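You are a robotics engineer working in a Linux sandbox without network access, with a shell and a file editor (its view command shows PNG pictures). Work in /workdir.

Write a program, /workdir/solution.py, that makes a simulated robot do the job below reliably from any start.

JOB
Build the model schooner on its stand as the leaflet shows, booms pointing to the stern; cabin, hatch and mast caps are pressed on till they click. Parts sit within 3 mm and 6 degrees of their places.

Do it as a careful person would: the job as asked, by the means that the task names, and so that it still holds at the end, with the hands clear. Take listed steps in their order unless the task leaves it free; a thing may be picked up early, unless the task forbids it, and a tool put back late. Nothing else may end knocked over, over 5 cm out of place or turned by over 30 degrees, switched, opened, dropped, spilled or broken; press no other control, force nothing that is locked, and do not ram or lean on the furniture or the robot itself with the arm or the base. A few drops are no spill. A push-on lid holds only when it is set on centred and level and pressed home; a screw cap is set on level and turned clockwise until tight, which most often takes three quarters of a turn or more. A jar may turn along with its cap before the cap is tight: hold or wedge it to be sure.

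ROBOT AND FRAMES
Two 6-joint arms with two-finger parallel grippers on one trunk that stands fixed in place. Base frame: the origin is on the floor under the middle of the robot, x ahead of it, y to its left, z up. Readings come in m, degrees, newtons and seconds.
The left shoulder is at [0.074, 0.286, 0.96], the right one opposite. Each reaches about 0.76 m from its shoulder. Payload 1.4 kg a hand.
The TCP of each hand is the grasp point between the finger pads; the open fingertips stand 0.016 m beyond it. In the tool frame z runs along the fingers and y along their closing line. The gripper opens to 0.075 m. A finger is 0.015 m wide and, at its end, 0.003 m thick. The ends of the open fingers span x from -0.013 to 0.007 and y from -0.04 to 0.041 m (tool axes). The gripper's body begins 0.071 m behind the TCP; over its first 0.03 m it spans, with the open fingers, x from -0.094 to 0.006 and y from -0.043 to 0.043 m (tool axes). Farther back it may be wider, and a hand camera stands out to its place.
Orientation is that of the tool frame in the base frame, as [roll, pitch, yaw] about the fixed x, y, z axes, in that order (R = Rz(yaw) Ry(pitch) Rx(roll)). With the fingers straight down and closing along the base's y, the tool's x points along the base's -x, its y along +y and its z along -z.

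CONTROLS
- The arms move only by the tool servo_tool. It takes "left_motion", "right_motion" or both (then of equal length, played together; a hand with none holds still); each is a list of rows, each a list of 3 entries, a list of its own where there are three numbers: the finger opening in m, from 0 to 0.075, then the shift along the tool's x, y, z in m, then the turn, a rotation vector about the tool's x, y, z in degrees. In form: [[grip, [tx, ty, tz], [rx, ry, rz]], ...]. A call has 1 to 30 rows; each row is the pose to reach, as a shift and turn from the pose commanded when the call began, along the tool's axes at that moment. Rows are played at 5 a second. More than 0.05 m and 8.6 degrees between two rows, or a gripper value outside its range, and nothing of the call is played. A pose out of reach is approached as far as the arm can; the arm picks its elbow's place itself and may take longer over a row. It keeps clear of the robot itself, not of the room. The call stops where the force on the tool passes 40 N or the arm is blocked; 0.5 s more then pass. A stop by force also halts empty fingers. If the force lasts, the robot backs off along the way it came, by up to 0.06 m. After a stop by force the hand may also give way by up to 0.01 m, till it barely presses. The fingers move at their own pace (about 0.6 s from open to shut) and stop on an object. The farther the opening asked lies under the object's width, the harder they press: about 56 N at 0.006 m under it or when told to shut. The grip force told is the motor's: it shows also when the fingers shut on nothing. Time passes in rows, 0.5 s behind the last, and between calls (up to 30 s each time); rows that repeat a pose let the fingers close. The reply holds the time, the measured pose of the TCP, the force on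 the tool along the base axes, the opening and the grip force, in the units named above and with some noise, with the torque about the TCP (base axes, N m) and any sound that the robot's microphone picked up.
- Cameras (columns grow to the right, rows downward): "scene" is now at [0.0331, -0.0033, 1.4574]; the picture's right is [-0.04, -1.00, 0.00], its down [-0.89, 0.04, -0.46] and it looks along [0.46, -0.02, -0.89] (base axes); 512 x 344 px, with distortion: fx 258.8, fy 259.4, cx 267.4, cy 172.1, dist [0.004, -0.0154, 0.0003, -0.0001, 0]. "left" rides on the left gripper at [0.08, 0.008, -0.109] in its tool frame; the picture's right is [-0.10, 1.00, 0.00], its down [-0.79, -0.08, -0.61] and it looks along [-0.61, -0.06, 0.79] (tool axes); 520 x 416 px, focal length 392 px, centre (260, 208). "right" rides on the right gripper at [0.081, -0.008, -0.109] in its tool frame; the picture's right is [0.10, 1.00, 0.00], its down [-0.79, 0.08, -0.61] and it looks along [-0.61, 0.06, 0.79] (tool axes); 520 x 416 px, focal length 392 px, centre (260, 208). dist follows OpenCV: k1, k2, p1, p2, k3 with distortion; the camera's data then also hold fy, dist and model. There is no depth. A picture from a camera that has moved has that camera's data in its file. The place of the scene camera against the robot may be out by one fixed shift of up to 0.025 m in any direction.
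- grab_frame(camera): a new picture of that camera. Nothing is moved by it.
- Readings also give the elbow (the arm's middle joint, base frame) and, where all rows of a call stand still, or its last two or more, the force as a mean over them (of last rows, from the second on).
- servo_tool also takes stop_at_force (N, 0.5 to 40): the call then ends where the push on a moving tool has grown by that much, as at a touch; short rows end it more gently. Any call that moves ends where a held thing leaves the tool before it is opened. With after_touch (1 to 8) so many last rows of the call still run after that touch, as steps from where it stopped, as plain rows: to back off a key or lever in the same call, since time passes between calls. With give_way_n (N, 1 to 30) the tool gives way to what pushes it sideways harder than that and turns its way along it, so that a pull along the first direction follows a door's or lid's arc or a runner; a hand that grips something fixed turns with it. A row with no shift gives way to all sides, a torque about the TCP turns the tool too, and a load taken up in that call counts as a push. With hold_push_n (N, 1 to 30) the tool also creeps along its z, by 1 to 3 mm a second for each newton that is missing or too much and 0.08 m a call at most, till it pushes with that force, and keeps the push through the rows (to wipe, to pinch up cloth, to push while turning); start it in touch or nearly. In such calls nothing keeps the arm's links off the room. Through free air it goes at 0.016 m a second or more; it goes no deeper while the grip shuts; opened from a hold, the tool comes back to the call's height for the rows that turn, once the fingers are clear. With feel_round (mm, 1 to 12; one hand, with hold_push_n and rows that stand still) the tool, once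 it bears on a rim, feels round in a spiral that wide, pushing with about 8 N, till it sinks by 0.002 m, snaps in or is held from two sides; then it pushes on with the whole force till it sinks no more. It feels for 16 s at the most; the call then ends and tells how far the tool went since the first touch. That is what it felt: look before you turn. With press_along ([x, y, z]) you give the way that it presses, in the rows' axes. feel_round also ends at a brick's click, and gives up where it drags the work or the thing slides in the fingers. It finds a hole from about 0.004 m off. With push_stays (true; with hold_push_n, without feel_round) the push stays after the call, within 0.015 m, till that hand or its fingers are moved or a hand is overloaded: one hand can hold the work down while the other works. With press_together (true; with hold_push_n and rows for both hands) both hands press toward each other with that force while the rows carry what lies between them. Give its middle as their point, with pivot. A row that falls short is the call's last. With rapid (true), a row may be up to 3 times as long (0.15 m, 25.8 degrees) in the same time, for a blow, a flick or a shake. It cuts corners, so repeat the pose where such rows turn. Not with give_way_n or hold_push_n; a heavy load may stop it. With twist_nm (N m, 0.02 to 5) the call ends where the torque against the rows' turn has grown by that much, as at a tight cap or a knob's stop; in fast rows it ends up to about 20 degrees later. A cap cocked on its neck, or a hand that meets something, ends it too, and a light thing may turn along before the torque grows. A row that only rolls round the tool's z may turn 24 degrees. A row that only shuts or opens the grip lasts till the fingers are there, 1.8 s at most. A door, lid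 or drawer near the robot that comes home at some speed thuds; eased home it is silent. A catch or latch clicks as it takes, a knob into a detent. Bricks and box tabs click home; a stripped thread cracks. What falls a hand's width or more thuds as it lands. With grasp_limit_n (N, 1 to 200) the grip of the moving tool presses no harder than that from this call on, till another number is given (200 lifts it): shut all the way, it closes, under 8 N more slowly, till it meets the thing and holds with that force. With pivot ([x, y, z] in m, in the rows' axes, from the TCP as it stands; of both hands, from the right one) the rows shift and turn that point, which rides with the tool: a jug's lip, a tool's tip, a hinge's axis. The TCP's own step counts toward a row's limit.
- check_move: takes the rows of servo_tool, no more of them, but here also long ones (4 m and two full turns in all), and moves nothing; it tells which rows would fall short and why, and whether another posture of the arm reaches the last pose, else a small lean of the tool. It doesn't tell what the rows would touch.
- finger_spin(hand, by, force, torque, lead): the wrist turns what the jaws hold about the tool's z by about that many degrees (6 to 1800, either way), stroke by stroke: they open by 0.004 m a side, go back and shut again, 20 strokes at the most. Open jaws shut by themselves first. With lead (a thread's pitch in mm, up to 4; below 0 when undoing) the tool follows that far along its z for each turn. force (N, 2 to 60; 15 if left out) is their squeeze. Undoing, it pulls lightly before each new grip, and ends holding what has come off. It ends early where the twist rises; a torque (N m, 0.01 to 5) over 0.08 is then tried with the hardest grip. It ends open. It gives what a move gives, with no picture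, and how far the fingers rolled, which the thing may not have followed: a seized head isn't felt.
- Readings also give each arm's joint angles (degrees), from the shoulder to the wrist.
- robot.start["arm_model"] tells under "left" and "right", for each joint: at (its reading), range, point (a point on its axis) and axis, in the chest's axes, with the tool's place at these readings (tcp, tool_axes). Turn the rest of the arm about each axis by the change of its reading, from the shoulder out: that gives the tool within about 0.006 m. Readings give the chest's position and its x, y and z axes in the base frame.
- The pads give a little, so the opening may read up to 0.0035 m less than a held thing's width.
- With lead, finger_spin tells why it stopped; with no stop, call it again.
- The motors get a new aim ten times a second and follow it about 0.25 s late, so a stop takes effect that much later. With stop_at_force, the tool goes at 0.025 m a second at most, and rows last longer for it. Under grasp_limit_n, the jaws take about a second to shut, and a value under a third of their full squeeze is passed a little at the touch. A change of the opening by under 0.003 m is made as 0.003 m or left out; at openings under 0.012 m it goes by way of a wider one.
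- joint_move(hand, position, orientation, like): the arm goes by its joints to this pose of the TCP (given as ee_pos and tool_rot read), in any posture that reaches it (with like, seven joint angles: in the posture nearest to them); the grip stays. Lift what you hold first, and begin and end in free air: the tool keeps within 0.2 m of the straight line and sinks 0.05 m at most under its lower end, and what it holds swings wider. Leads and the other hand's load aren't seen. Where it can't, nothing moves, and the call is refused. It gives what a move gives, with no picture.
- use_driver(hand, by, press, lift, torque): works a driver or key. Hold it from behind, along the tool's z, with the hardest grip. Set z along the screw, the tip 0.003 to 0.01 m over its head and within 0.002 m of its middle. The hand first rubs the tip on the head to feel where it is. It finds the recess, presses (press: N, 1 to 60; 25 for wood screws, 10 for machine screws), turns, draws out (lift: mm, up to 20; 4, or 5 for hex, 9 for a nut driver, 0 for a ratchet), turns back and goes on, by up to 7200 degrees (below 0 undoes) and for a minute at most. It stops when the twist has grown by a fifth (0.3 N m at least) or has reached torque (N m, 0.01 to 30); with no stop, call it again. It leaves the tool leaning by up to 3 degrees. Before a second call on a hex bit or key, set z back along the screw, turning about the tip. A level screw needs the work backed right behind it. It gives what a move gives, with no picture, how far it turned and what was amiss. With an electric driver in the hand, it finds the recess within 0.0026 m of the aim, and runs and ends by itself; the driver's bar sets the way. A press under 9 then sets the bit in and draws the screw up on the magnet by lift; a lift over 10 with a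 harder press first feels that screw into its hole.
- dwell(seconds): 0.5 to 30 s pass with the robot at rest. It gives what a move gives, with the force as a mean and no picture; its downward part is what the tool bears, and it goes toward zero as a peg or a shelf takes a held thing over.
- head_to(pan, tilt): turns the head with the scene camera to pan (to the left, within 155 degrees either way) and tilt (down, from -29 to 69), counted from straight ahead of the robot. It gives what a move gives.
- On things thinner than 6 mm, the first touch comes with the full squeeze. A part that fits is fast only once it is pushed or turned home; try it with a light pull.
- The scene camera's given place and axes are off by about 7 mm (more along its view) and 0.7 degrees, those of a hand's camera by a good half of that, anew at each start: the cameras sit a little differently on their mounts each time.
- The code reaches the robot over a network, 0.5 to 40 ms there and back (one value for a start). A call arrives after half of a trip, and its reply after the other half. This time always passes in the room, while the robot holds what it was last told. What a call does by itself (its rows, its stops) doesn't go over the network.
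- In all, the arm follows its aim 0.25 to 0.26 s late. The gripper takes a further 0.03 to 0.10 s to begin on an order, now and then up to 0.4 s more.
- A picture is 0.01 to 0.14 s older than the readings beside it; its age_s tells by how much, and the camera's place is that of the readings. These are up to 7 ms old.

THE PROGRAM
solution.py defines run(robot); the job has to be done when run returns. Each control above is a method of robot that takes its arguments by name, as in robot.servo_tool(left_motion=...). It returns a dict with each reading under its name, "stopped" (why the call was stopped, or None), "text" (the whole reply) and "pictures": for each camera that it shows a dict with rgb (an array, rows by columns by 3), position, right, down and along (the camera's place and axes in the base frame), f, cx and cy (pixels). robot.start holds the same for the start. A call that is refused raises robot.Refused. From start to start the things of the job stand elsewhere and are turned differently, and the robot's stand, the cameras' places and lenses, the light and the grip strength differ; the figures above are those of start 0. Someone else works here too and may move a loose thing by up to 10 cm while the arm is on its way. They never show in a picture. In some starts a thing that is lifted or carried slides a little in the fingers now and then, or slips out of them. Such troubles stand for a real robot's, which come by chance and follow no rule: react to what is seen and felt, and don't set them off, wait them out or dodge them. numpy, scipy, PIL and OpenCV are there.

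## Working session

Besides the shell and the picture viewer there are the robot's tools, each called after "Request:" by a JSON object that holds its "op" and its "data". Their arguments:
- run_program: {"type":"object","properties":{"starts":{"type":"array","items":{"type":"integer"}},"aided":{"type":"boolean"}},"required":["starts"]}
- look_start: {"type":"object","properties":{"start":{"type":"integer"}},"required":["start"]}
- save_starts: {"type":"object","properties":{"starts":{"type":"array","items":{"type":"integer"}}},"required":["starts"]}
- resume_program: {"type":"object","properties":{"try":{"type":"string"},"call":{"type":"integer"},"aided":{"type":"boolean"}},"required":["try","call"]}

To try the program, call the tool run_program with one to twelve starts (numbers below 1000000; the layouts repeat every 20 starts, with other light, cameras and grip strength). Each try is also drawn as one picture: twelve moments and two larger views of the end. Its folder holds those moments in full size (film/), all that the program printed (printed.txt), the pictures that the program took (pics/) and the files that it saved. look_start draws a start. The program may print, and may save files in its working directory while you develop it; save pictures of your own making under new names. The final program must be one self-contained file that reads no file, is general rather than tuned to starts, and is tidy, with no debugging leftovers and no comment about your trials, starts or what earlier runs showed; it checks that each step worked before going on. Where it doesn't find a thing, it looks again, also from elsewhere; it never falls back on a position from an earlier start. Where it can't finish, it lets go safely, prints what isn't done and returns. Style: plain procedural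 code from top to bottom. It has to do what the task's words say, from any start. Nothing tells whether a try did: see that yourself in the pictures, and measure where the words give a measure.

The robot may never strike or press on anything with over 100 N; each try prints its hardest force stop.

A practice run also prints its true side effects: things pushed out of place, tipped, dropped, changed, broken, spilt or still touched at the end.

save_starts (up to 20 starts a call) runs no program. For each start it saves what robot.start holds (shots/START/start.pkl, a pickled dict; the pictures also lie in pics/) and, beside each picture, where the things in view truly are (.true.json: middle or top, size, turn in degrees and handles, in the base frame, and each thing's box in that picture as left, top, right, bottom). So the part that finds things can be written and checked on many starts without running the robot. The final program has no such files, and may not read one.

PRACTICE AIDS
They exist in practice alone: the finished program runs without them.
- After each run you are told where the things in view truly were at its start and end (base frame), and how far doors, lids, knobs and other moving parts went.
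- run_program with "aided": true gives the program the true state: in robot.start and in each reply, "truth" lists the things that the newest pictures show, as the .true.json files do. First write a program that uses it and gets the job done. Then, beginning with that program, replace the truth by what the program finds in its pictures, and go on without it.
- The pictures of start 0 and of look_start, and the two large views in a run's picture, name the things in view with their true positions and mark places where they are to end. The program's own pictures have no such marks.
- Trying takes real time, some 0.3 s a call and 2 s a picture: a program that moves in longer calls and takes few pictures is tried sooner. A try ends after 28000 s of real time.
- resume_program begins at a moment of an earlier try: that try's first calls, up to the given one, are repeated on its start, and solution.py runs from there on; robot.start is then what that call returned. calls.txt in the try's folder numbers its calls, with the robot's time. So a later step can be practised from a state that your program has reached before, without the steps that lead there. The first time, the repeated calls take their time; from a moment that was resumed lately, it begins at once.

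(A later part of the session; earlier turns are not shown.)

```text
truly, at the start (base frame, m): model stand middle [0.529, 0.294, 0.794], turned -163.0 degrees; black keel middle [0.268, 0.153, 0.746], turned 92.0 degrees; red hull plank middle [0.361, 0.165, 0.746], turned -92.0 degrees; yellow hull plank middle [0.427, 0.546, 0.746], turned -85.0 degrees; blue hull plank middle [0.349, 0.485, 0.746], turned -84.0 degrees; model deck middle [0.238, 0.535, 0.745], turned -89.0 degrees; model helm middle [0.277, 0.258, 0.747], turned -34.0 degrees; model cask middle [0.655, -0.016, 0.753], turned -90.0 degrees; model cask middle [0.481, 0.115, 0.753], turned -145.0 degrees; model bowsprit middle [0.592, -0.022, 0.746], turned 117.0 degrees; jib sail middle [0.564, -0.156, 0.815], turned -85.0 degrees; model mast middle [0.551, -0.021, 0.817], turned -85.0 degrees; model mast middle [0.556, -0.075, 0.817], turned -85.0 degrees; large gaff sail middle [0.514, -0.05, 0.817], turned -88.0 degrees; small gaff sail middle [0.499, -0.158, 0.813], turned -85.0 degrees; model cabin middle [0.387, -0.122, 0.773], turned -75.0 degrees
truly, at the end (base frame, m): model stand middle [0.531, 0.294, 0.794], turned -162.0 degrees; model deck middle [0.525, 0.293, 0.833], turned -163.0 degrees; jib sail middle [0.396, -0.034, 0.83], turned -175.0 degrees; model mast middle [0.557, 0.298, 0.892], turned 32.0 degrees; model mast middle [0.488, 0.287, 0.892], turned 2.0 degrees; large gaff sail middle [0.541, 0.257, 0.915], turned 68.0 degrees; small gaff sail middle [0.485, 0.316, 0.912], turned -84.0 degrees; model cabin middle [0.594, 0.314, 0.848], turned 17.0 degrees; cargo hatch middle [0.525, 0.292, 0.845], turned -162.0 degrees; mast cap middle [0.434, -0.083, 0.771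], turned -28.0 degrees; mast cap middle [0.308, -0.134, 0.771], turned 117.0 degrees
.   0.5]
2979   width 9.9 of 10.8 moved [ 0.1  0.2 -2.4]
2980   #475 lifted jib 0.66/0.88/67 s3 n16 err [ 7 -6  0]
2987   #476 over jib 0.57/0.75/67 s1 tray 0.68/1.02/114 s1 n4 err [ 7 -4  0]
2995   #477 left jib 0.57/0.80/140 s6 tray 0.57/0.91/256 s1 n4 err [ 8 -3 -1]
2995   seen [-1.1  1.6  8.7]
2999   #478 left jib 0.62/0.74/122 s1 tray 0.63/0.97/219 s1 n4 err [ 8 -3 -1]
2999   seen [-0.9  1.9  8.6]
3002   run in 1.0 5.8
LIMIT
END clock 3001.6 pics 478 calls 1316 real 6280 cpu 849 fitted 15
.......................................................................................................................................................................................................................................................................................................................................................................................................................................................................................................................................................................................................................................................................................................................................................................................................................................................................................................................................................................................................................................................................................................................................................................................................................................................................................................................................................................................................................................................................................................................................................................................................................................................................................................................................................................................................................................................................................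.........................................................................................................................................................................................

start 173: the program ran to its end; ended at 421 s after 127 calls; force stops 0; side effects: none; picture: runs/016_start173/film.png
truly, at the start (base frame, m): model stand middle [0.502, -0.138, 0.794], turned -86.0 degrees; black keel middle [0.343, -0.077, 0.746], turned -72.0 degrees; red hull plank middle [0.543, 0.06, 0.746], turned -168.0 degrees; white hull plank middle [0.779, 0.361, 0.746], turned 149.0 degrees; yellow hull plank middle [0.53, 0.279, 0.746], turned 95.0 degrees; blue hull plank middle [0.426, 0.322, 0.746], turned -91.0 degrees; model deck middle [0.325, 0.293, 0.745], turned -90.0 degrees; model helm middle [0.743, -0.242, 0.747], turned 170.0 degrees; model cask middle [0.367, -0.09, 0.753], turned -83.0 degrees; model bowsprit middle [0.645, -0.135, 0.746], turned 67.0 degrees; jib sail middle [0.641, -0.412, 0.815], turned -85.0 degrees; model mast middle [0.63, -0.277, 0.817], turned -85.0 degrees; model mast middle [0.634, -0.332, 0.817], turned -85.0 degrees; large gaff sail middle [0.519, -0.33, 0.817], turned -98.0 degrees; small gaff sail middle [0.576, -0.414, 0.813], turned -85.0 degrees; model cabin middle [0.402, -0.284, 0.773], turned 129.0 degrees
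truly, at the end (base frame, m): model stand middle [0.502, -0.138, 0.794], turned -86.0 degrees; black keel middle [0.343, -0.077, 0.746], turned -72.0 degrees; red hull plank middle [0.543, 0.06, 0.746], turned -168.0 degrees; white hull plank middle [0.779, 0.361, 0.746], turned 149.0 degrees; yellow hull plank middle [0.53, 0.279, 0.746], turned 95.0 degrees; blue hull plank middle [0.426, 0.322, 0.746], turned -91.0 degrees; model deck middle [0.325, 0.293, 0.745], turned -90.0 degrees; model helm middle [0.743, -0.242, 0.747], turned 170.0 degrees; model cask middle [0.425, -0.061, 0.753], turned -153.0 degrees; model cask middle [0.367, -0.09, 0.753], turned -83.0 degrees; model bowsprit middle [0.645, -0.135, 0.746], turned 67.0 degrees; jib sail middle [0.641, -0.412, 0.815], turned -85.0 degrees; model mast middle [0.63, -0.277, 0.817], turned -85.0 degrees; model mast middle [0.634, -0.332, 0.817], turned -85.0 degrees; large gaff sail middle [0.519, -0.33, 0.817], turned -98.0 degrees; small gaff sail middle [0.576, -0.414, 0.813], turned -85.0 degrees
BLE 
 383   room red plank 0.5 [] None
Trouble: there is no way to move the red plank
 383 TROUBLE 
 383   room red plank 0.4 [] None
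Trouble: there is no way to move the red plank
 383 TROUBLE 
Giving up: a step has failed again and again
Not done: keel, red plank, white plank, yellow plank, blue plank, deck, cabin, hatch, helm, bowsprit, port cask, starboard cask, main mast, foremast, large gaff, small gaff, jib, main cap, fore cap
END clock 421.2 pics 57 calls 128 real 1333 cpu 204 fitted 0
................................................................................................................................................................................................................................................................................................................................................................................................................................................................................................................................................................................................................................................................................................................................................................................................................................................................................................................................................................................................................................................................................................................................................................................................................................................................................................................................................................................................................................................................................................................................................................................................................................................................................................................................................................................................................................................................................................................................................................................................................................................................................

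start 175: the program ran to its end; ended at 3003 s after 1414 calls; force stops 0; side effects: none; picture: runs/016_start175/film.png
truly, at the start (base frame, m): model stand middle [0.569, 0.091, 0.794], turned -50.0 degrees; black keel middle [0.267, 0.124, 0.746], turned -79.0 degrees; red hull plank middle [0.385, 0.041, 0.746], turned -101.0 degrees; white hull plank middle [0.634, 0.383, 0.746], turned -94.0 degrees; yellow hull plank middle [0.513, 0.359, 0.746], turned -84.0 degrees; blue hull plank middle [0.377, 0.395, 0.746], turned -90.0 degrees; model deck middle [0.289, 0.41, 0.745], turned -93.0 degrees; model helm middle [0.38, 0.025, 0.759], turned 91.0 degrees; model cask middle [0.54, -0.075, 0.753], turned 65.0 degrees; model cask middle [0.242, -0.3, 0.753], turned 176.0 degrees; model bowsprit middle [0.632, -0.135, 0.746], turned 60.0 degrees; jib sail middle [0.538, -0.315, 0.815], turned -91.0 degrees; model mast middle [0.54, -0.179, 0.817], turned -91.0 degrees; model mast middle [0.539, -0.234, 0.817], turned -91.0 degrees; large gaff sail middle [0.501, -0.203, 0.817], turned -95.0 degrees; small gaff sail middle [0.474, -0.311, 0.813], turned -91.0 degrees
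truly, at the end (base frame, m): model stand middle [0.485, 0.069, 0.794], turned -95.0 degrees; model helm middle [0.39, -0.161, 0.771], turned -53.0 degrees; jib sail middle [0.477, -0.038, 0.889], turned -95.0 degrees; model mast middle [0.487, 0.027, 0.892], turned -80.0 degrees; large gaff sail middle [0.528, 0.131, 0.915], turned -142.0 degrees; small gaff sail middle [0.515, 0.035, 0.912], turned -167.0 degrees; mast cap middle [0.499, 0.108, 0.965], turned -3.0 degrees; mast cap middle [0.361, -0.231, 0.771], turned 78.0 degrees
.81/0.98/23 s0 mast 0.76/0.96/12 s0 n6 bad large 
2986   slipped stand 0.54 0.76 [-4.1  3.3 -0.  -0.1  0.   5. ]
2986   slipped cap 0.8 0.91 [ 0.  -0.2  1.4  0.7 -0.6 19.4]
2986   #467 check cap 0.63/0.91/44 s20 mast unseen n4
2986   seat cap [-0.2  0.8  1.7 -1.3 -0.   3.9]
2986 FITTED main cap
2986 cap left legs 1 value 5.0 width 14.6 tilt 37 to [482.6  29.5 955.9]
3000   #468 hover cap BAD 0.02/0.13/24 s7 n3 bad tray helm
LIMIT
END clock 3002.8 pics 468 calls 1415 real 5419 cpu 634 fitted 17
............................................................................................................................................................................................................................................................................................................................................................................................................................................................................................................................................................................................................................................................................................................................................................................................................................................................................................................................................................................................................................................................................................................................................................................................................................................................................................................................................................................................................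....................................................................................................................................................................................................................................................................................................................................................................................................................................................................................................................................................................................................................................................................

start 176: the program ran to its end; ended at 1403 s after 643 calls; force stops 0; side effects: ms wheel is still touched; picture: runs/016_start176/film.png
truly, at the start (base frame, m): model stand middle [0.5, 0.105, 0.794], turned 82.0 degrees; black keel middle [0.321, 0.092, 0.746], turned -91.0 degrees; red hull plank middle [0.392, 0.007, 0.746], turned -83.0 degrees; white hull plank middle [0.619, 0.39, 0.746], turned -132.0 degrees; yellow hull plank middle [0.469, 0.401, 0.746], turned -88.0 degrees; blue hull plank middle [0.394, 0.348, 0.746], turned -89.0 degrees; model deck middle [0.28, 0.385, 0.745], turned -85.0 degrees; model helm middle [0.611, -0.118, 0.747], turned 166.0 degrees; model cask middle [0.386, -0.45, 0.747], turned 65.0 degrees; model cask middle [0.584, -0.044, 0.753], turned -9.0 degrees; model bowsprit middle [0.674, -0.275, 0.746], turned -4.0 degrees; jib sail middle [0.557, -0.338, 0.815], turned -89.0 degrees; model mast middle [0.555, -0.203, 0.817], turned -89.0 degrees; model mast middle [0.556, -0.258, 0.817], turned -89.0 degrees; large gaff sail middle [0.514, -0.235, 0.817], turned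 -95.0 degrees; small gaff sail middle [0.492, -0.336, 0.813], turned -89.0 degrees
truly, at the end (base frame, m): model stand middle [0.468, 0.058, 0.794], turned -82.0 degrees; black keel middle [0.467, 0.063, 0.774], turned -82.0 degrees; red hull plank middle [0.468, 0.059, 0.786], turned -82.0 degrees; white hull plank middle [0.469, 0.056, 0.798], turned -82.0 degrees; yellow hull plank middle [0.469, 0.054, 0.81], turned -82.0 degrees; blue hull plank middle [0.469, 0.053, 0.822], turned -82.0 degrees; model deck middle [0.469, 0.052, 0.833], turned -82.0 degrees; model helm middle [0.457, 0.166, 0.869], turned -170.0 degrees; model cask middle [0.386, -0.45, 0.747], turned 65.0 degrees; model cask middle [0.584, -0.044, 0.753], turned -9.0 degrees; model bowsprit middle [0.674, -0.275, 0.746], turned -4.0 degrees; jib sail middle [0.557, -0.338, 0.815], turned -89.0 degrees; model mast middle [0.555, -0.203, 0.817], turned -89.0 degrees; model mast middle [0.556, -0.258, 0.817], turned -89.0 degrees; large gaff sail middle [0.514, -0.235, 0.817], turned -95.0 degrees; small gaff sail middle [0.492, -0.336, 0.813], turned -89.0 degrees
to put the helm down
1402 TROUBLE 
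Trouble: there is no place to put the helm down
1402 TROUBLE 
Trouble: there is no place to put the helm down
1402 TROUBLE 
Trouble: there is no place to put the helm down
1402 TROUBLE 
Trouble: there is no place to put the helm down
1402 TROUBLE 
The hands couldn't be cleared.
Not done: helm, bowsprit, port cask, starboard cask, main mast, foremast, large gaff, small gaff, jib, main cap, fore cap
END clock 1402.5 pics 224 calls 644 real 2977 cpu 433 fitted 8
................................................................................................................................................................................................................................................................................................................................................................................................................................................................................................................................................................................................................................................................................................................................................................................................................................................................................................................................................................................................................................................................................................................................................................................................................................................................................................................................................................................................................................................................................................................................................................................................................................................................................................................................................................................................................................................................................................................................................................................................................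................................................................

start 178: the program ran to its end; ended at 426 s after 115 calls; force stops 0; side effects: none; picture: runs/016_start178/film.png
truly, at the start (base frame, m): model stand middle [0.54, 0.002, 0.794], turned 80.0 degrees; black keel middle [0.38, -0.153, 0.746], turned -174.0 degrees; red hull plank middle [0.443, 0.014, 0.746], turned -91.0 degrees; white hull plank middle [0.699, 0.238, 0.746], turned -125.0 degrees; yellow hull plank middle [0.538, 0.261, 0.746], turned -96.0 degrees; blue hull plank middle [0.438, 0.311, 0.746], turned -99.0 degrees; model deck middle [0.314, 0.258, 0.745], turned -93.0 degrees; model helm middle [0.548, -0.266, 0.747], turned 13.0 degrees; model cask middle [0.321, -0.201, 0.753], turned -13.0 degrees; model cask middle [0.63, -0.29, 0.753], turned -139.0 degrees; model bowsprit middle [0.326, -0.496, 0.749], turned -164.0 degrees; jib sail middle [0.539, -0.449, 0.815], turned -94.0 degrees; model mast middle [0.549, -0.313, 0.817], turned -94.0 degrees; large gaff sail middle [0.467, -0.332, 0.817], turned -129.0 degrees; small gaff sail middle [0.475, -0.44, 0.813], turned -94.0 degrees; model cabin middle [0.336, -0.153, 0.761], turned 34.0 degrees
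truly, at the end (base frame, m): model stand middle [0.54, 0.002, 0.794], turned 80.0 degrees; black keel middle [0.38, -0.153, 0.746], turned -174.0 degrees; red hull plank middle [0.334, 0.028, 0.746], turned -110.0 degrees; white hull plank middle [0.699, 0.238, 0.746], turned -125.0 degrees; yellow hull plank middle [0.538, 0.261, 0.746], turned -96.0 degrees; blue hull plank middle [0.438, 0.311, 0.746], turned -99.0 degrees; model deck middle [0.314, 0.258, 0.745], turned -93.0 degrees; model helm middle [0.548, -0.266, 0.747], turned 13.0 degrees; model cask middle [0.321, -0.201, 0.753], turned -13.0 degrees; model cask middle [0.63, -0.29, 0.753], turned -139.0 degrees; model bowsprit middle [0.326, -0.496, 0.749], turned -164.0 degrees; jib sail middle [0.539, -0.449, 0.815], turned -94.0 degrees; model mast middle [0.549, -0.313, 0.817], turned -94.0 degrees; model mast middle [0.545, -0.368, 0.817], turned -94.0 degrees; large gaff sail middle [0.467, -0.332, 0.817], turned -129.0 degrees; small gaff sail middle [0.475, -0.44, 0.813], turned -94.0 degrees
 stand
 391 TROUBLE 
 391   room stand 0.1 [] None
Trouble: there is no way to move the stand
 391 TROUBLE 
 391   room stand 0.1 [] None
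Trouble: there is no way to move the stand
 391 TROUBLE 
Giving up: a step has failed again and again
Not done: keel, red plank, white plank, yellow plank, blue plank, deck, cabin, hatch, helm, bowsprit, port cask, starboard cask, main mast, foremast, large gaff, small gaff, jib, main cap, fore cap
END clock 426.4 pics 46 calls 116 real 1652 cpu 298 fitted 0
................................................................................................................................................................................................................................................................................................................................................................................................................................................................................................................................................................................................................................................................................................................................................................................................................................................................................................................................................................................................................................................................................................................................................................................................................................................................................................................................................................................................................................................................................................................................................................................................................................................................................................................................................................................................................................................................................................................................................................................................................................................................................
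```

```bash
cd /workdir; ls; wc -l src/*; ls v/dry | head -50; ps aux | grep python | head
```

```text
__pycache__
build.sh
bun2.py
bun3.py
bundle.py
cal1.py
cal2.py
cal3.py
cl.py
dev.py
devlog.py
diag.py
draw.py
dry.sh
dry_solution.py
e1.py
e2.py
e3.py
ed.py
ev2.py
exp.py
exp2.py
exp3.py
exp4.py
exp5.py
exp6.py
exp7.py
exp8.py
extra_models.py
fake.py
fake0.py
fake1.py
fitg.py
jl.py
kin.py
kin_test.py
lg.py
lib0.py
model.py
mont.py
moves.py
oracle.py
pd.py
pics
pk.py
rect.py
rep.py
replay.py
rot.py
rp.py
runs
sh.py
short.py
shots
show.py
shv.py
solution.py
src
src_v1
src_v2
start0
t1.py
t10.py
t11.py
t12.py
t13.py
t14.py
t15.py
t16.py
t17.py
t18.py
t19.py
t2.py
t20.py
t21.py
t22.py
t23.py
t24.py
t25.py
t26.py
t27.py
t28.py
t29.py
t3.py
t30.py
t31.py
t32.py
t33.py
t34.py
t35.py
t36.py
t37.py
t4.py
t40.py
t41.py
t42.py
t43.py
t44.py
t45.py
t46.py
t5.py
t50.py
t51.py
t52.py
t6.py
t60.py
t61.py
t62.py
t7.py
t8.py
t9.py
top.py
v
wmap.py
   216 src/a_geom.py
   115 src/b_parts.py
    87 src/c_arm.py
   208 src/d_vision.py
   355 src/e_world.py
   333 src/f_motion.py
   266 src/g_find.py
   362 src/h_plan.py
   447 src/i_work.py
   400 src/j_main.py
  2789 total
0.txt
1.txt
10.txt
11.txt
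12.txt
13.txt
14.txt
15.txt
16.txt
17.txt
18.txt
19.txt
2.txt
20.txt
21.txt
22.txt
23.txt
24.txt
25.txt
26.txt
27.txt
28.txt
29.txt
3.txt
30.txt
4.txt
5.txt
6.txt
7.txt
8.txt
9.txt
agent     3164  0.0  0.0   3660   960 ?        S    21:27   0:00 xargs -P2 -I{} sh -c timeout 1500 python fake.py {} > v/dry/{}.txt 2>&1
agent     3544  0.0  0.1   5260  4184 ?        S    23:23   0:00 sh -c timeout 1500 python fake.py 28 > v/dry/28.txt 2>&1
agent     3545  0.0  0.0   7696  3256 ?        S    23:23   0:00 timeout 1500 python fake.py 28
agent     3683  0.0  0.1   5260  4216 ?        S    23:29   0:00 sh -c timeout 1500 python fake.py 30 > v/dry/30.txt 2>&1
agent     3684  0.0  0.0   7696  3232 ?        S    23:29   0:00 timeout 1500 python fake.py 30
agent     3699  0.0  0.0   4320  2644 ?        S    23:29   0:00 grep python
```

```bash
cd /workdir; cat src/h_plan.py
```

```text
# ---------------------------------------------------------------- planning grips and the stations on a part's way

def plank_grips(name):
    """Planks are gripped across their top edges, best near the middle."""
    (_, (stern, length, beam), thickness, _, _) = PLANKS[name]
    return [(Y, beam * width, (stern + along * length, 0, thickness - 0.5), (span * length, 0, 0), cost)
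            for along, span, width, cost in ((0.46, 0.13, 1, 0), (0.22, 0.06, 0.97, 1.5), (0.68, 0.05, 0.96, 1.5), (0.08, 0.06, 0.85, 3))]


def sleeve_grips():
    return [(turn(Z * angle * DEG) @ Y, 13.7, (0, 0, 42), (0, 0, 34), abs(angle) / 40) for angle in (0, -25, 25, -45, 45)]


# closing axis, width, middle and half sizes of the gripped patch, cost and, if it is limited, the range of the fingers' slant
GRIPS = {name: plank_grips(name) for name in PLANKS} | {
    "stand": [(turn(Z * angle * DEG) @ Y, 5.5, (0, 0, 65), (0, 0, 38), abs(angle) / 100) for angle in range(-75, 91, 15)],
    "cabin": [(Y, 33.5, (0, 0, 10), (10, 0, 7.8), 0), (X, 37.8, (0, 0, 10), (0, 10, 7.8), 0.1), (Z, 17.8, (0, 0, 8.9), (15, 14, 0), 0.3)],
    "hatch": [(Y, 31.3, (0, 0, 7), (9, 0, 5.8), 0), (X, 27.5, (0, 0, 7), (0, 9, 5.8), 0), (Z, 12.8, (0, 0, 6.4), (12, 13, 0), 0.3)],
    "bowsprit": [(Y, 10.1, (0, 0, 5), (12, 0, 5), 0), (Y, 9.5, (34, 0, 5), (18, 0, 5), 1), (Z, 9.9, (31, 0, 5), (24, 3, 0), 0.5),
                 (X, 68, (22, 0, 5), (0, 3, 5), 1.5)],
    "cask": [(Y, 13.7, (0, 0, 8.5), (0, 0, 5), 0)],
    "helm": [(Y, 10.8, (0, 0, 8), (5.4, 0, 8), 0), (X, 14, (-1.6, 0, 9), (0, 5, 7), 0.6)],
    "mast": [(Y, 7.5, (0, 0, 85), (0, 0, 40), 0)],
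    "jib": [(Y, 10.8, (0, 0, 13), (5.4, 0, 12), 0), (X, 10.8, (0, 0, 12), (0, 5.4, 11), 0.2), (Y, 2.2, (-4, 0, 52), (20, 0, 18), 0.5)]
    + [(X * side, 10.8, (0, 4.2 * side, 18), (0, 1.2, 6), 1, (-56, -45)) for side in (1, -1)],
    "small gaff": sleeve_grips(), "large gaff": sleeve_grips(),
    "cap": [(Y, 14.6, (0, 0, 6), (0, 0, 5.5), 0)],
}
GRIP_SETS = {}
FINGER_CORNERS = np.unique(FINGERS[1].corners, axis=0)
ROOMY, SLACK, HOVER, TRANSFER = 0.005, 0.008, 0.015, 3.0


def spins_of(name):
    """The turns about its own axis that leave a part looking the same."""
    count = 24 if name in ROUND else 2 if name in ("cabin", "hatch") else 1
    return np.array([frame(axes=turn(Z * 2 * np.pi * k / count)) for k in range(count)])


def grip_family(shape, count, axis, width, middle, halves, slants=()):
    """Tool poses that pinch this patch and keep clear of the rest of the part, with a cost for doing either barely, and where they touch."""
    random = np.random.default_rng(2)
    patch = box(*(np.linspace(m - h, m + h, min(int(1.4 * h), 30) + 1) for m, h in zip(middle, halves))) * MM
    along = Rotation.from_rotvec(np.outer(random.uniform(*slants or (0, 360), count) * DEG, axis)).apply(X if axis[2] else -Z)
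    across = np.outer(random.choice((1,) if slants else (-1, 1), count), axis)
    poses = np.tile(np.eye(4), (count, 1, 1))
    poses[:, :3, :3] = np.stack([np.cross(across, along), across, along], -1)
    on_pad = np.column_stack([random.uniform(-5, 6, count), np.zeros(count), 15.5 - 13 * random.random(count) ** 1.5]) * MM
    poses[:, :3, 3] = random.choice(patch, count) - (poses[:, :3, :3] @ on_pad[..., None])[..., 0]
    x, _, z = np.moveaxis((patch - poses[:, None, :3, 3]) @ poses[:, :3, :3], -1, 0) / MM
    touch = np.clip([(16 - z) / 4, (z + 11) / 4, (7 - x) / 2, (x + 5 + 0.3 * (16 - z)) / 2], 0, 1).prod(0) + 1e-9
    points = (np.vstack([shape.cloud[::2], shape.corners[::3]]) - poses[:, None, :3, 3]) @ poses[:, :3, :3]
    free = np.array([clearance(PALM, each).min() > MM for each in points])
    points[..., 1] = abs(points[..., 1]) - (width + 3) * MM / 2
    rooms = np.array([clearance(FINGERS[1], each[each[:, 1] > -MM] * (1, 0, 1) + Y * 2 * MM).min(initial=0.004) for each in points])
    shares = touch.sum(1) / np.percentile(touch.sum(1), 80)
    keep, costs = free & (rooms > 1.5 * MM) & (shares > 0.15), 3 * np.maximum(0, 1 - shares) ** 2 + 5 * (1 - rooms / 0.004) ** 2
    return poses[keep], costs[keep], (touch @ patch / touch.sum(1, keepdims=True))[keep]


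def grips_of(name):
    """Many poses of the tool on a part, each with its width, the lines that the pads align, and a cost."""
    if name not in GRIP_SETS:
        shape, rows = SHAPES[name], []
        for axis, width, middle, halves, cost, *slants in GRIPS[name]:
            count = int((2000 if name in ROUND else 7000) / len(GRIPS[name]) ** 0.6)
            for pose, more, contact in zip(*grip_family(shape, count, axis, width, middle, halves, *slants)):
                off_centre = norm(np.cross(contact - shape.centre * (name in PLANKS, 0, 1), axis))
                rows.append((pose, width * MM, np.array(halves) > 0, cost + more + off_centre / 0.08))
        GRIP_SETS[name] = Record(**dict(zip(("poses", "widths", "lines", "costs"), map(np.array, zip(*rows)))))
    return GRIP_SETS[name]


def station(local, parent=None, depth=0.0, cost=0.0, final=False):
    """A place for a part: on a flat top, or that deep in or on something."""
    return Record(local=local, parent=parent, depth=depth, cost=cost, final=final)


def strain(arm, tools):
    """A cost for coming near the joints' limits."""
    spare = leeway(arm, joints_for(arm.parent.local, tools))
    return np.where(spare.min(-1) > DEG, (np.maximum(0, 1 - spare / (20 * DEG)) ** 2).sum(-1), np.inf)


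def yielding(arm, tools):
    """How far the wrist's joints, all together, give way to each newton that the fingertips press down with."""
    q = joints_for(arm.parent.local, tools)
    tips, pitch = tools[..., :3, 3] + tools[..., :3, 2] * 0.012, q[..., 1:4].sum(-1)
    root = (tools @ inverse(FLANGE))[..., :3, 3]
    ahead = np.stack([np.cos(q[..., 0]), np.sin(q[..., 0]), 0 * pitch], -1)
    out, aside = ((tips - root) * ahead).sum(-1), np.cross(ahead, tips - root)[..., 2]
    return np.hypot(out + WRIST * np.cos(pitch), aside) / STIFFNESS[3]


def rough_costs(arm, tools, widths, depth, obstacles, least):
    """The cost of each tool pose from the arm's reach and from how near the hand's corners come to things."""
    costs = np.maximum(strain(arm, tools), strain(arm, tools + np.outer(np.eye(4)[2] * (depth + HOVER if depth else 0.004), np.eye(4)[3])))
    index = np.flatnonzero(np.isfinite(costs))
    finger = FINGER_CORNERS + Y * (widths[index, None, None] + SLACK) / 2
    body = np.tile(np.vstack([PALM.corners, CAMERA_STALK[arm.name].corners]), (len(index), 1, 1))
    points = np.hstack([finger, finger * (1, -1, 1), body]) @ tools[index, :3, :3].transpose(0, 2, 1) + tools[index, None, :3, 3]
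    room = points[..., 2] - TABLE
    for (shape, pose), low, high in zip(obstacles.bodies, obstacles.low, obstacles.high):
        if len(index) and (np.maximum(low - tools[0, :3, 3], tools[0, :3, 3] - high) < 0.2).all():
            near = ((points > low - ROOMY) & (points < high + ROOMY)).all(2) & (room.min(1, keepdims=True) > least)
            room[near] = np.minimum(room[near], clearance(shape, carry(inverse(pose), points[near])))
    tips, rest = room[:, :2 * len(FINGER_CORNERS)].min(1), room[:, 2 * len(FINGER_CORNERS):].min(1)
    costs[index] += np.where((tips > 1.6 * least) & (rest > 3 * least), 0.3 * (1 + tools[index, 2, 2]) + 2.5 * np.maximum(0, 1 - tips / 0.005) ** 2
                             + np.maximum(0, 1 - rest / 0.02) ** 2, np.inf)
    return costs


def room_at(arm, tool, opening, obstacles, enough=ROOMY):
    q = reach(arm, tool)
    return -1 if q is None else gap(arm_bodies(arm, q, opening), obstacles, enough, floor=0)


def examine(arm, shape, pose, tool, width, depth, obstacles, least=MM, slack=SLACK):
    """Whether a grip is free at a station: the least room that it has, and the way out for the empty hand."""
    itself, opening = boxed([([(shape, pose)], 0)]), min(OPEN, width + slack)
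    room = room_at(arm, tool, opening, obstacles)
    for height in np.arange(depth + HOVER, 0, -0.03) if depth else ():
        room = room if room < least else min(room, room_at(arm, shifted(tool, Z * height), width, obstacles))
    for way in (-tool[:3, 2], unit(Z - tool[:3, 2]), Z) if room >= least else ():
        rooms = [room]
        for length in np.arange(0.012, 0.13, 0.012):
            out = shifted(tool, way * length)
            own = room_at(arm, out, opening, itself, 0.012)
            rooms.append(room_at(arm, out, opening, obstacles) if own > least else -1)
            if rooms[-1] < least:
                break
            if length > 0.03 and own >= 0.012:
                return Record(room=min(rooms), out=way * length)
    return None


def cheapest_route(costs, stations, legs):
    """The cheapest chain of up to that many transfers from the first station to a final one."""
    values, tables = np.array([0 if each.final else np.inf for each in stations]), []
    for _ in range(legs):
        arrivals = costs + (values + [each.cost for each in stations])[:, None]
        arrivals[0] = np.inf
        totals = costs + arrivals.min(0) + TRANSFER
        tables.append((totals.argmin(1), arrivals))
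        values = np.where([each.final for each in stations], 0, totals.min(1))
    route, here = [], 0
    for choices, arrivals in tables[::-1]:
        if np.isfinite(values[0]) and not stations[here].final:
            route.append((here, choices[here], arrivals[:, choices[here]].argmin()))
            here = route[-1][2]
    return values[0], route


def plan_route(thing, stations, legs, worst=np.inf):
    """The first transfer of the best route over these stations, or None. Grips are checked only as they are chosen."""
    grips, spins, arms = grips_of(thing.name), spins_of(thing.name), list(world.arms.values())
    held = thing.parent in arms
    if held:
        own = dict(poses=inverse(thing.local), widths=thing.width, lines=grips.lines[0], costs=0)
        grips = Record(**{key: np.concatenate([[value], getattr(grips, key)[:None if legs > 1 else 0]]) for key, value in own.items()})
    count, checked = len(grips.poses), {}
    needed = np.where(held & (np.arange(count) == 0), 0, MM)
    obstacles = [obstacles_for(arm, [thing], PARKED) for arm in arms]
    poses = np.array([pose_of(each) @ spins for each in stations])
    costs = np.array([[np.hstack([rough_costs(arm, pose @ grips.poses, grips.widths, each.depth, around, MM * (not held)) + grips.costs / 2
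                                  for arm, around in zip(arms, obstacles)]) for pose in spun] for spun, each in zip(poses, stations)])
    for cost, spun, each in zip(costs, poses, stations):
        if each.depth and thing.name in CLICKING:
            cost += [np.hstack([100 * yielding(arm, pose @ grips.poses) for arm in arms]) for pose in spun]
    if held:
        costs[0] = np.inf
        costs[0, 0, arms.index(thing.parent) * count] = 0
        checked[0, 0, arms.index(thing.parent) * count] = None
    least = costs.min(1)
    for _ in range(1500):
        value, route = cheapest_route(least, stations, legs)
        if not value < worst:
            return None
        keys = [(n, costs[n, :, column].argmin(), column) for start, column, end in route for n in (start, end)]
        if all(key in checked for key in keys):
            hand, index = divmod(keys[0][2], count)
            to = Record(**vars(stations[route[0][2]]))
            to.local = to.local @ spins[keys[1][1]]
            return Record(arm=arms[hand], grip=grips.poses[index], width=grips.widths[index], lines=grips.lines[index], value=value,
                          spin=spins[keys[0][1]], to=to, out=checked[keys[1]].out, way=[stations[end] for _, _, end in route])
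        for n, spin, column in set(keys) - set(checked):
            hand, index = divmod(column, count)
            pose, grip = poses[n, spin], grips.poses[index]
            found = checked[n, spin, column] = examine(arms[hand], thing.shape, pose, pose @ grip, grips.widths[index],
                                                       stations[n].depth, obstacles[hand], needed[index])
            costs[n, spin, column] += 0.6 * (1 - found.room / ROOMY) ** 2 if found else np.inf
            if not found:
                alike = abs((grips.poses - grip)[:, :3] * (1, 1, 1, 25)).max((1, 2)) < 0.17
                costs[n, spin, hand * count + np.flatnonzero(alike)] += 0.15
            least[n] = costs[n].min(0)
    return None


HULL = make_shape([(np.vstack([box((-134, 100), (-42, 42), (0, 100)), box((168,), (-3, 3), (0, 100))]), "black")], step=6)


def is_loose(thing):
    return thing.name not in ("tray", "leaflet", "stand") and thing not in world.fitted.values()


def apart(one, two, enough):
    """The distance between two (shape, pose) pairs, up to what is enough."""
    return gap([one], boxed([([two], 0)]), enough, floor=0)


def in_the_yard(name, pose, site, share=1.0):
    """Whether a thing lying there is in the way of the ship, or too near it to be picked up."""
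    margin = share * (0.014 if name in PLANKS else 0.04)
    return apart((SHAPES[name], pose), (SHAPES["stand"] if name in ("keel", "red plank") else HULL, site), margin) < margin


def free_stations(thing, count):
    """Places on the table and on the tray, clear of other things, where the part can be put down."""
    tray, shape, found = named("tray")[0], thing.shape, []
    others = [other for other in world.things if other is not thing and other is not tray]
    obstacles, tray_pose = boxed([(placed(others) + world.reserved, 0), (world.fixtures.values(), 0.03)]), pose_of(tray)
    pits = carry(tray_pose, np.array([(*hole[:2], 0) for hole in TRAY_HOLES + TRAY_PINS]) * MM)
    rests = [rest for rest in rests_of(thing.name) if thing.name != "cask" or rest[2, 2] < 0.9]
    for _ in range(40 * count):
        x, y, yaw = world.random.uniform((0.2, -0.55, 0), (0.56, 0.5, 2 * np.pi))
        pose = resting(thing.name, turn(Z * yaw) @ rests[len(found) % len(rests)], np.array([x, y, TABLE]))
        points = carry(pose, shape.cloud)
        if (points[:, :2] @ world.table[:, :2].T + world.table[:, 2]).max() > 0 or in_the_yard(thing.name, pose, world.site):
            continue
        if clearance(tray.shape, carry(inverse(tray_pose), points * (1, 1, 0) + Z * (TABLE + 0.012))).max() < -0.008:
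            pose = shifted(pose, Z * (TRAY_TOP - TABLE))
            room = np.linalg.norm(points[:, None, :2] - pits[:, :2], axis=2).min() + 0.008
        else:
            room = apart((shape, pose), (tray.shape, tray_pose), 0.05)
        room = min(room, gap([(shape, pose)], obstacles, 0.05, floor=0))
        if room > (0.016 if thing.name in PLANKS else 0.025):
            found.append(station(pose, cost=max(0, 1 - room / 0.05) * 2))
            if len(found) == count:
                break
    return found


def turns_of(name):
    """The turns, in degrees, with which a part can sit in or on a socket."""
    return (0, 90, 180, 270) if name in ("helm", "bowsprit", "jib") else (0, -50, 50) if "gaff" in name else (0,)


def tray_stations(name):
    """The holes or pins of the tray that take this part, with each way that it can be turned there."""
    places = TRAY_PINS if "gaff" in name else [hole[:2] for hole in TRAY_HOLES if hole[2] == BORES.get(name)]
    depth = 27 * MM if "gaff" in name else -SHAPES[name].corners[:, 2].min()
    return [station(frame((x * MM, y * MM, 0), turn(Z * (angle - 90) * DEG)), tray, depth, 1.5)
            for tray in named("tray") for angle in turns_of(name) for x, y in places]


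def seat_stations(seat):
    """The seat, and for a part that can sit there turned wrongly, those ways as stations on its way."""
    name, base, place, depth, _ = SEATS[seat]
    base = world.fitted.get(base) or named("stand")[0]
    return [station(frame(np.array(place) * MM, turn(Z * angle * DEG)), base, depth * MM, 1.5 * (angle != 0), angle == 0)
            for angle in turns_of(name)]


def has_room(thing, place):
    others = [other for other in world.things if other not in (thing, place.parent) and other.name not in FLAT]
    bodies = [(thing.shape, shifted(pose_of(place), Z * height)) for height in (0.005, place.depth + HOVER)]
    return gap(bodies, boxed([(placed(others) + world.reserved + [PLATFORM], 0)]), 0.004) >= 0.004


def spare_stations(thing, count):
    """Final stations where a thing can wait; the more it is tipped over there, the more they cost."""
    places = free_stations(thing, count) + [place for place in tray_stations(thing.name) if has_room(thing, place)]
    return [station(place.local, place.parent, place.depth, place.cost + 2 * (1 - place.local[2, 2]), True)
            for place in places if norm(pose_of(place)[:3, 3] - pose_of(thing)[:3, 3]) > 0.012]


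def route_to(thing, stations):
    """The first transfer toward a final one of these stations: straight there if that is easy, else by way of others."""
    start = [station(pose_of(thing), depth=thing.socket.depth if thing.socket else 0)]
    direct = plan_route(thing, start + [each for each in stations if each.final], 1)
    if direct and direct.value < 2.2 * TRANSFER:
        return direct
    stations = [each for each in stations + tray_stations(thing.name) if each.final or has_room(thing, each)]
    for count in (24, 80):
        roundabout = plan_route(thing, start + stations + free_stations(thing, count), 3, direct.value - 1 if direct else np.inf)
        if roundabout or direct:
            return roundabout or direct
    return None


def easiest_grip(thing, pose, others):
    """The least bother of gripping a thing in this pose, those of the others that have to go for it, and the room that the arm needs."""
    grips, spins, options = grips_of(thing.name), spins_of(thing.name), [(np.inf, [], [])]
    picks, depth = world.random.integers(len(grips.poses), size=4000), thing.socket.depth if thing.socket else 0
    tools, widths = pose @ world.random.choice(spins, len(picks)) @ grips.poses[picks], grips.widths[picks]
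    for arm in world.arms.values():
        fixed = obstacles_for(arm, [thing, *others], PARKED)
        costs = rough_costs(arm, tools, widths, depth, fixed, MM) + grips.costs[picks] / 2
        for k in np.argsort(costs + 3 * world.random.random(len(picks)))[:min(40, np.isfinite(costs).sum())]:
            found = examine(arm, thing.shape, pose, tools[k], widths[k], depth, fixed)
            if found:
                postures = [joints_for(arm.parent.local, shifted(tools[k], step)) for step in (0, found.out, Z * (depth + HOVER))]
                bodies = [body for q in postures for body in arm_bodies(arm, q, widths[k] + SLACK)]
                gone = in_the_path(bodies, others)
                options.append((costs[k] + bother_of(gone), gone, bodies))
    return min(options, key=lambda option: option[0])


def in_the_path(bodies, things):
    return [thing for thing in things if gap(bodies, boxed([(placed([thing]), 0)]), 0.006, floor=0) < 0.006]


def bother_of(things):
    return sum(5 if thing.name == "mast" else 3 if thing.socket else 2 for thing in things)


def plan_drag(thing, shift, without):
    """An arm and a pose of its shut fingers on top of the thing from which they can drag it that far, or None."""
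    pose, options = pose_of(thing), []
    tops = carry(pose, thing.shape.skin[thing.shape.skin[:, 3:6] @ pose[2, :3] > 0.7, :3])
    top = tops[(np.linalg.norm((tops - middle_of(thing))[:, :2], axis=1) - 3 * tops[:, 2]).argmin()]
    tools, slants = fingertips_on(top, 65, 25)
    for arm in world.arms.values():
        costs = np.maximum(strain(arm, frame(Z * 0.01) @ tools), strain(arm, frame(shift - Z * 0.003) @ tools)) + slants
        options += zip(costs, itertools.repeat(arm), tools)
    return first_clear(options, (shift / 2, shift), [thing, *without])


def plan_press(thing):
    """An arm and a pose of its shut fingers from which they can press straight down on the thing, or None."""
    tools, slants = fingertips_on(carry(pose_of(thing), Z * thing.shape.corners[:, 2].max()), 60, 10)
    options = [option for arm in world.arms.values()
               for option in zip(strain(arm, tools) + 30 * yielding(arm, tools) + slants, itertools.repeat(arm), tools)]
    return first_clear(options, [Z * 0.003], [thing])


def fingertips_on(point, tilt, roll):
    """Many poses of the tool, slanted by up to these angles, whose shut fingertips rest on the point; and a cost for their slants."""
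    angles = world.random.uniform(-1, 1, (1500, 3)) * (roll * DEG, tilt * DEG, np.pi)
    tools = np.tile(np.eye(4), (len(angles), 1, 1))
    tools[:, :3, :3] = Rotation.from_euler("xyz", angles).as_matrix() @ DOWN
    tips = tools[:, :3, :3] @ np.array([(7, 0, 16), (-5, 0, 16)]).T * MM
    lowness = np.exp(-tips[:, 2:] / MM)
    tools[:, :3, 3] = point - (tips * lowness).sum(2) / lowness.sum(2)
    return tools, angles ** 2 @ (4, 1, 0)


def first_clear(options, steps, without):
    """The cheapest of these arms and tool poses whose hand has room at each step from there and on its way in."""
    obstacles = {arm: obstacles_for(arm, without, PARKED) for arm in world.arms.values()}
    for cost, arm, tool in sorted(options, key=lambda option: option[0])[:150]:
        low = carry(tool, np.vstack([PALM.corners, CAMERA_STALK[arm.name].corners]))[:, 2].min()
        if np.isfinite(cost) and low > TABLE + 0.008 and all(
                room_at(arm, shifted(tool, step), 0, obstacles[arm]) >= 0.004 for step in (*steps, Z * 0.01, way_off(tool))):
            return arm, tool
    return None


def way_off(tool):
    return Z * 0.012 - tool[:3, 2] * 0.025
```

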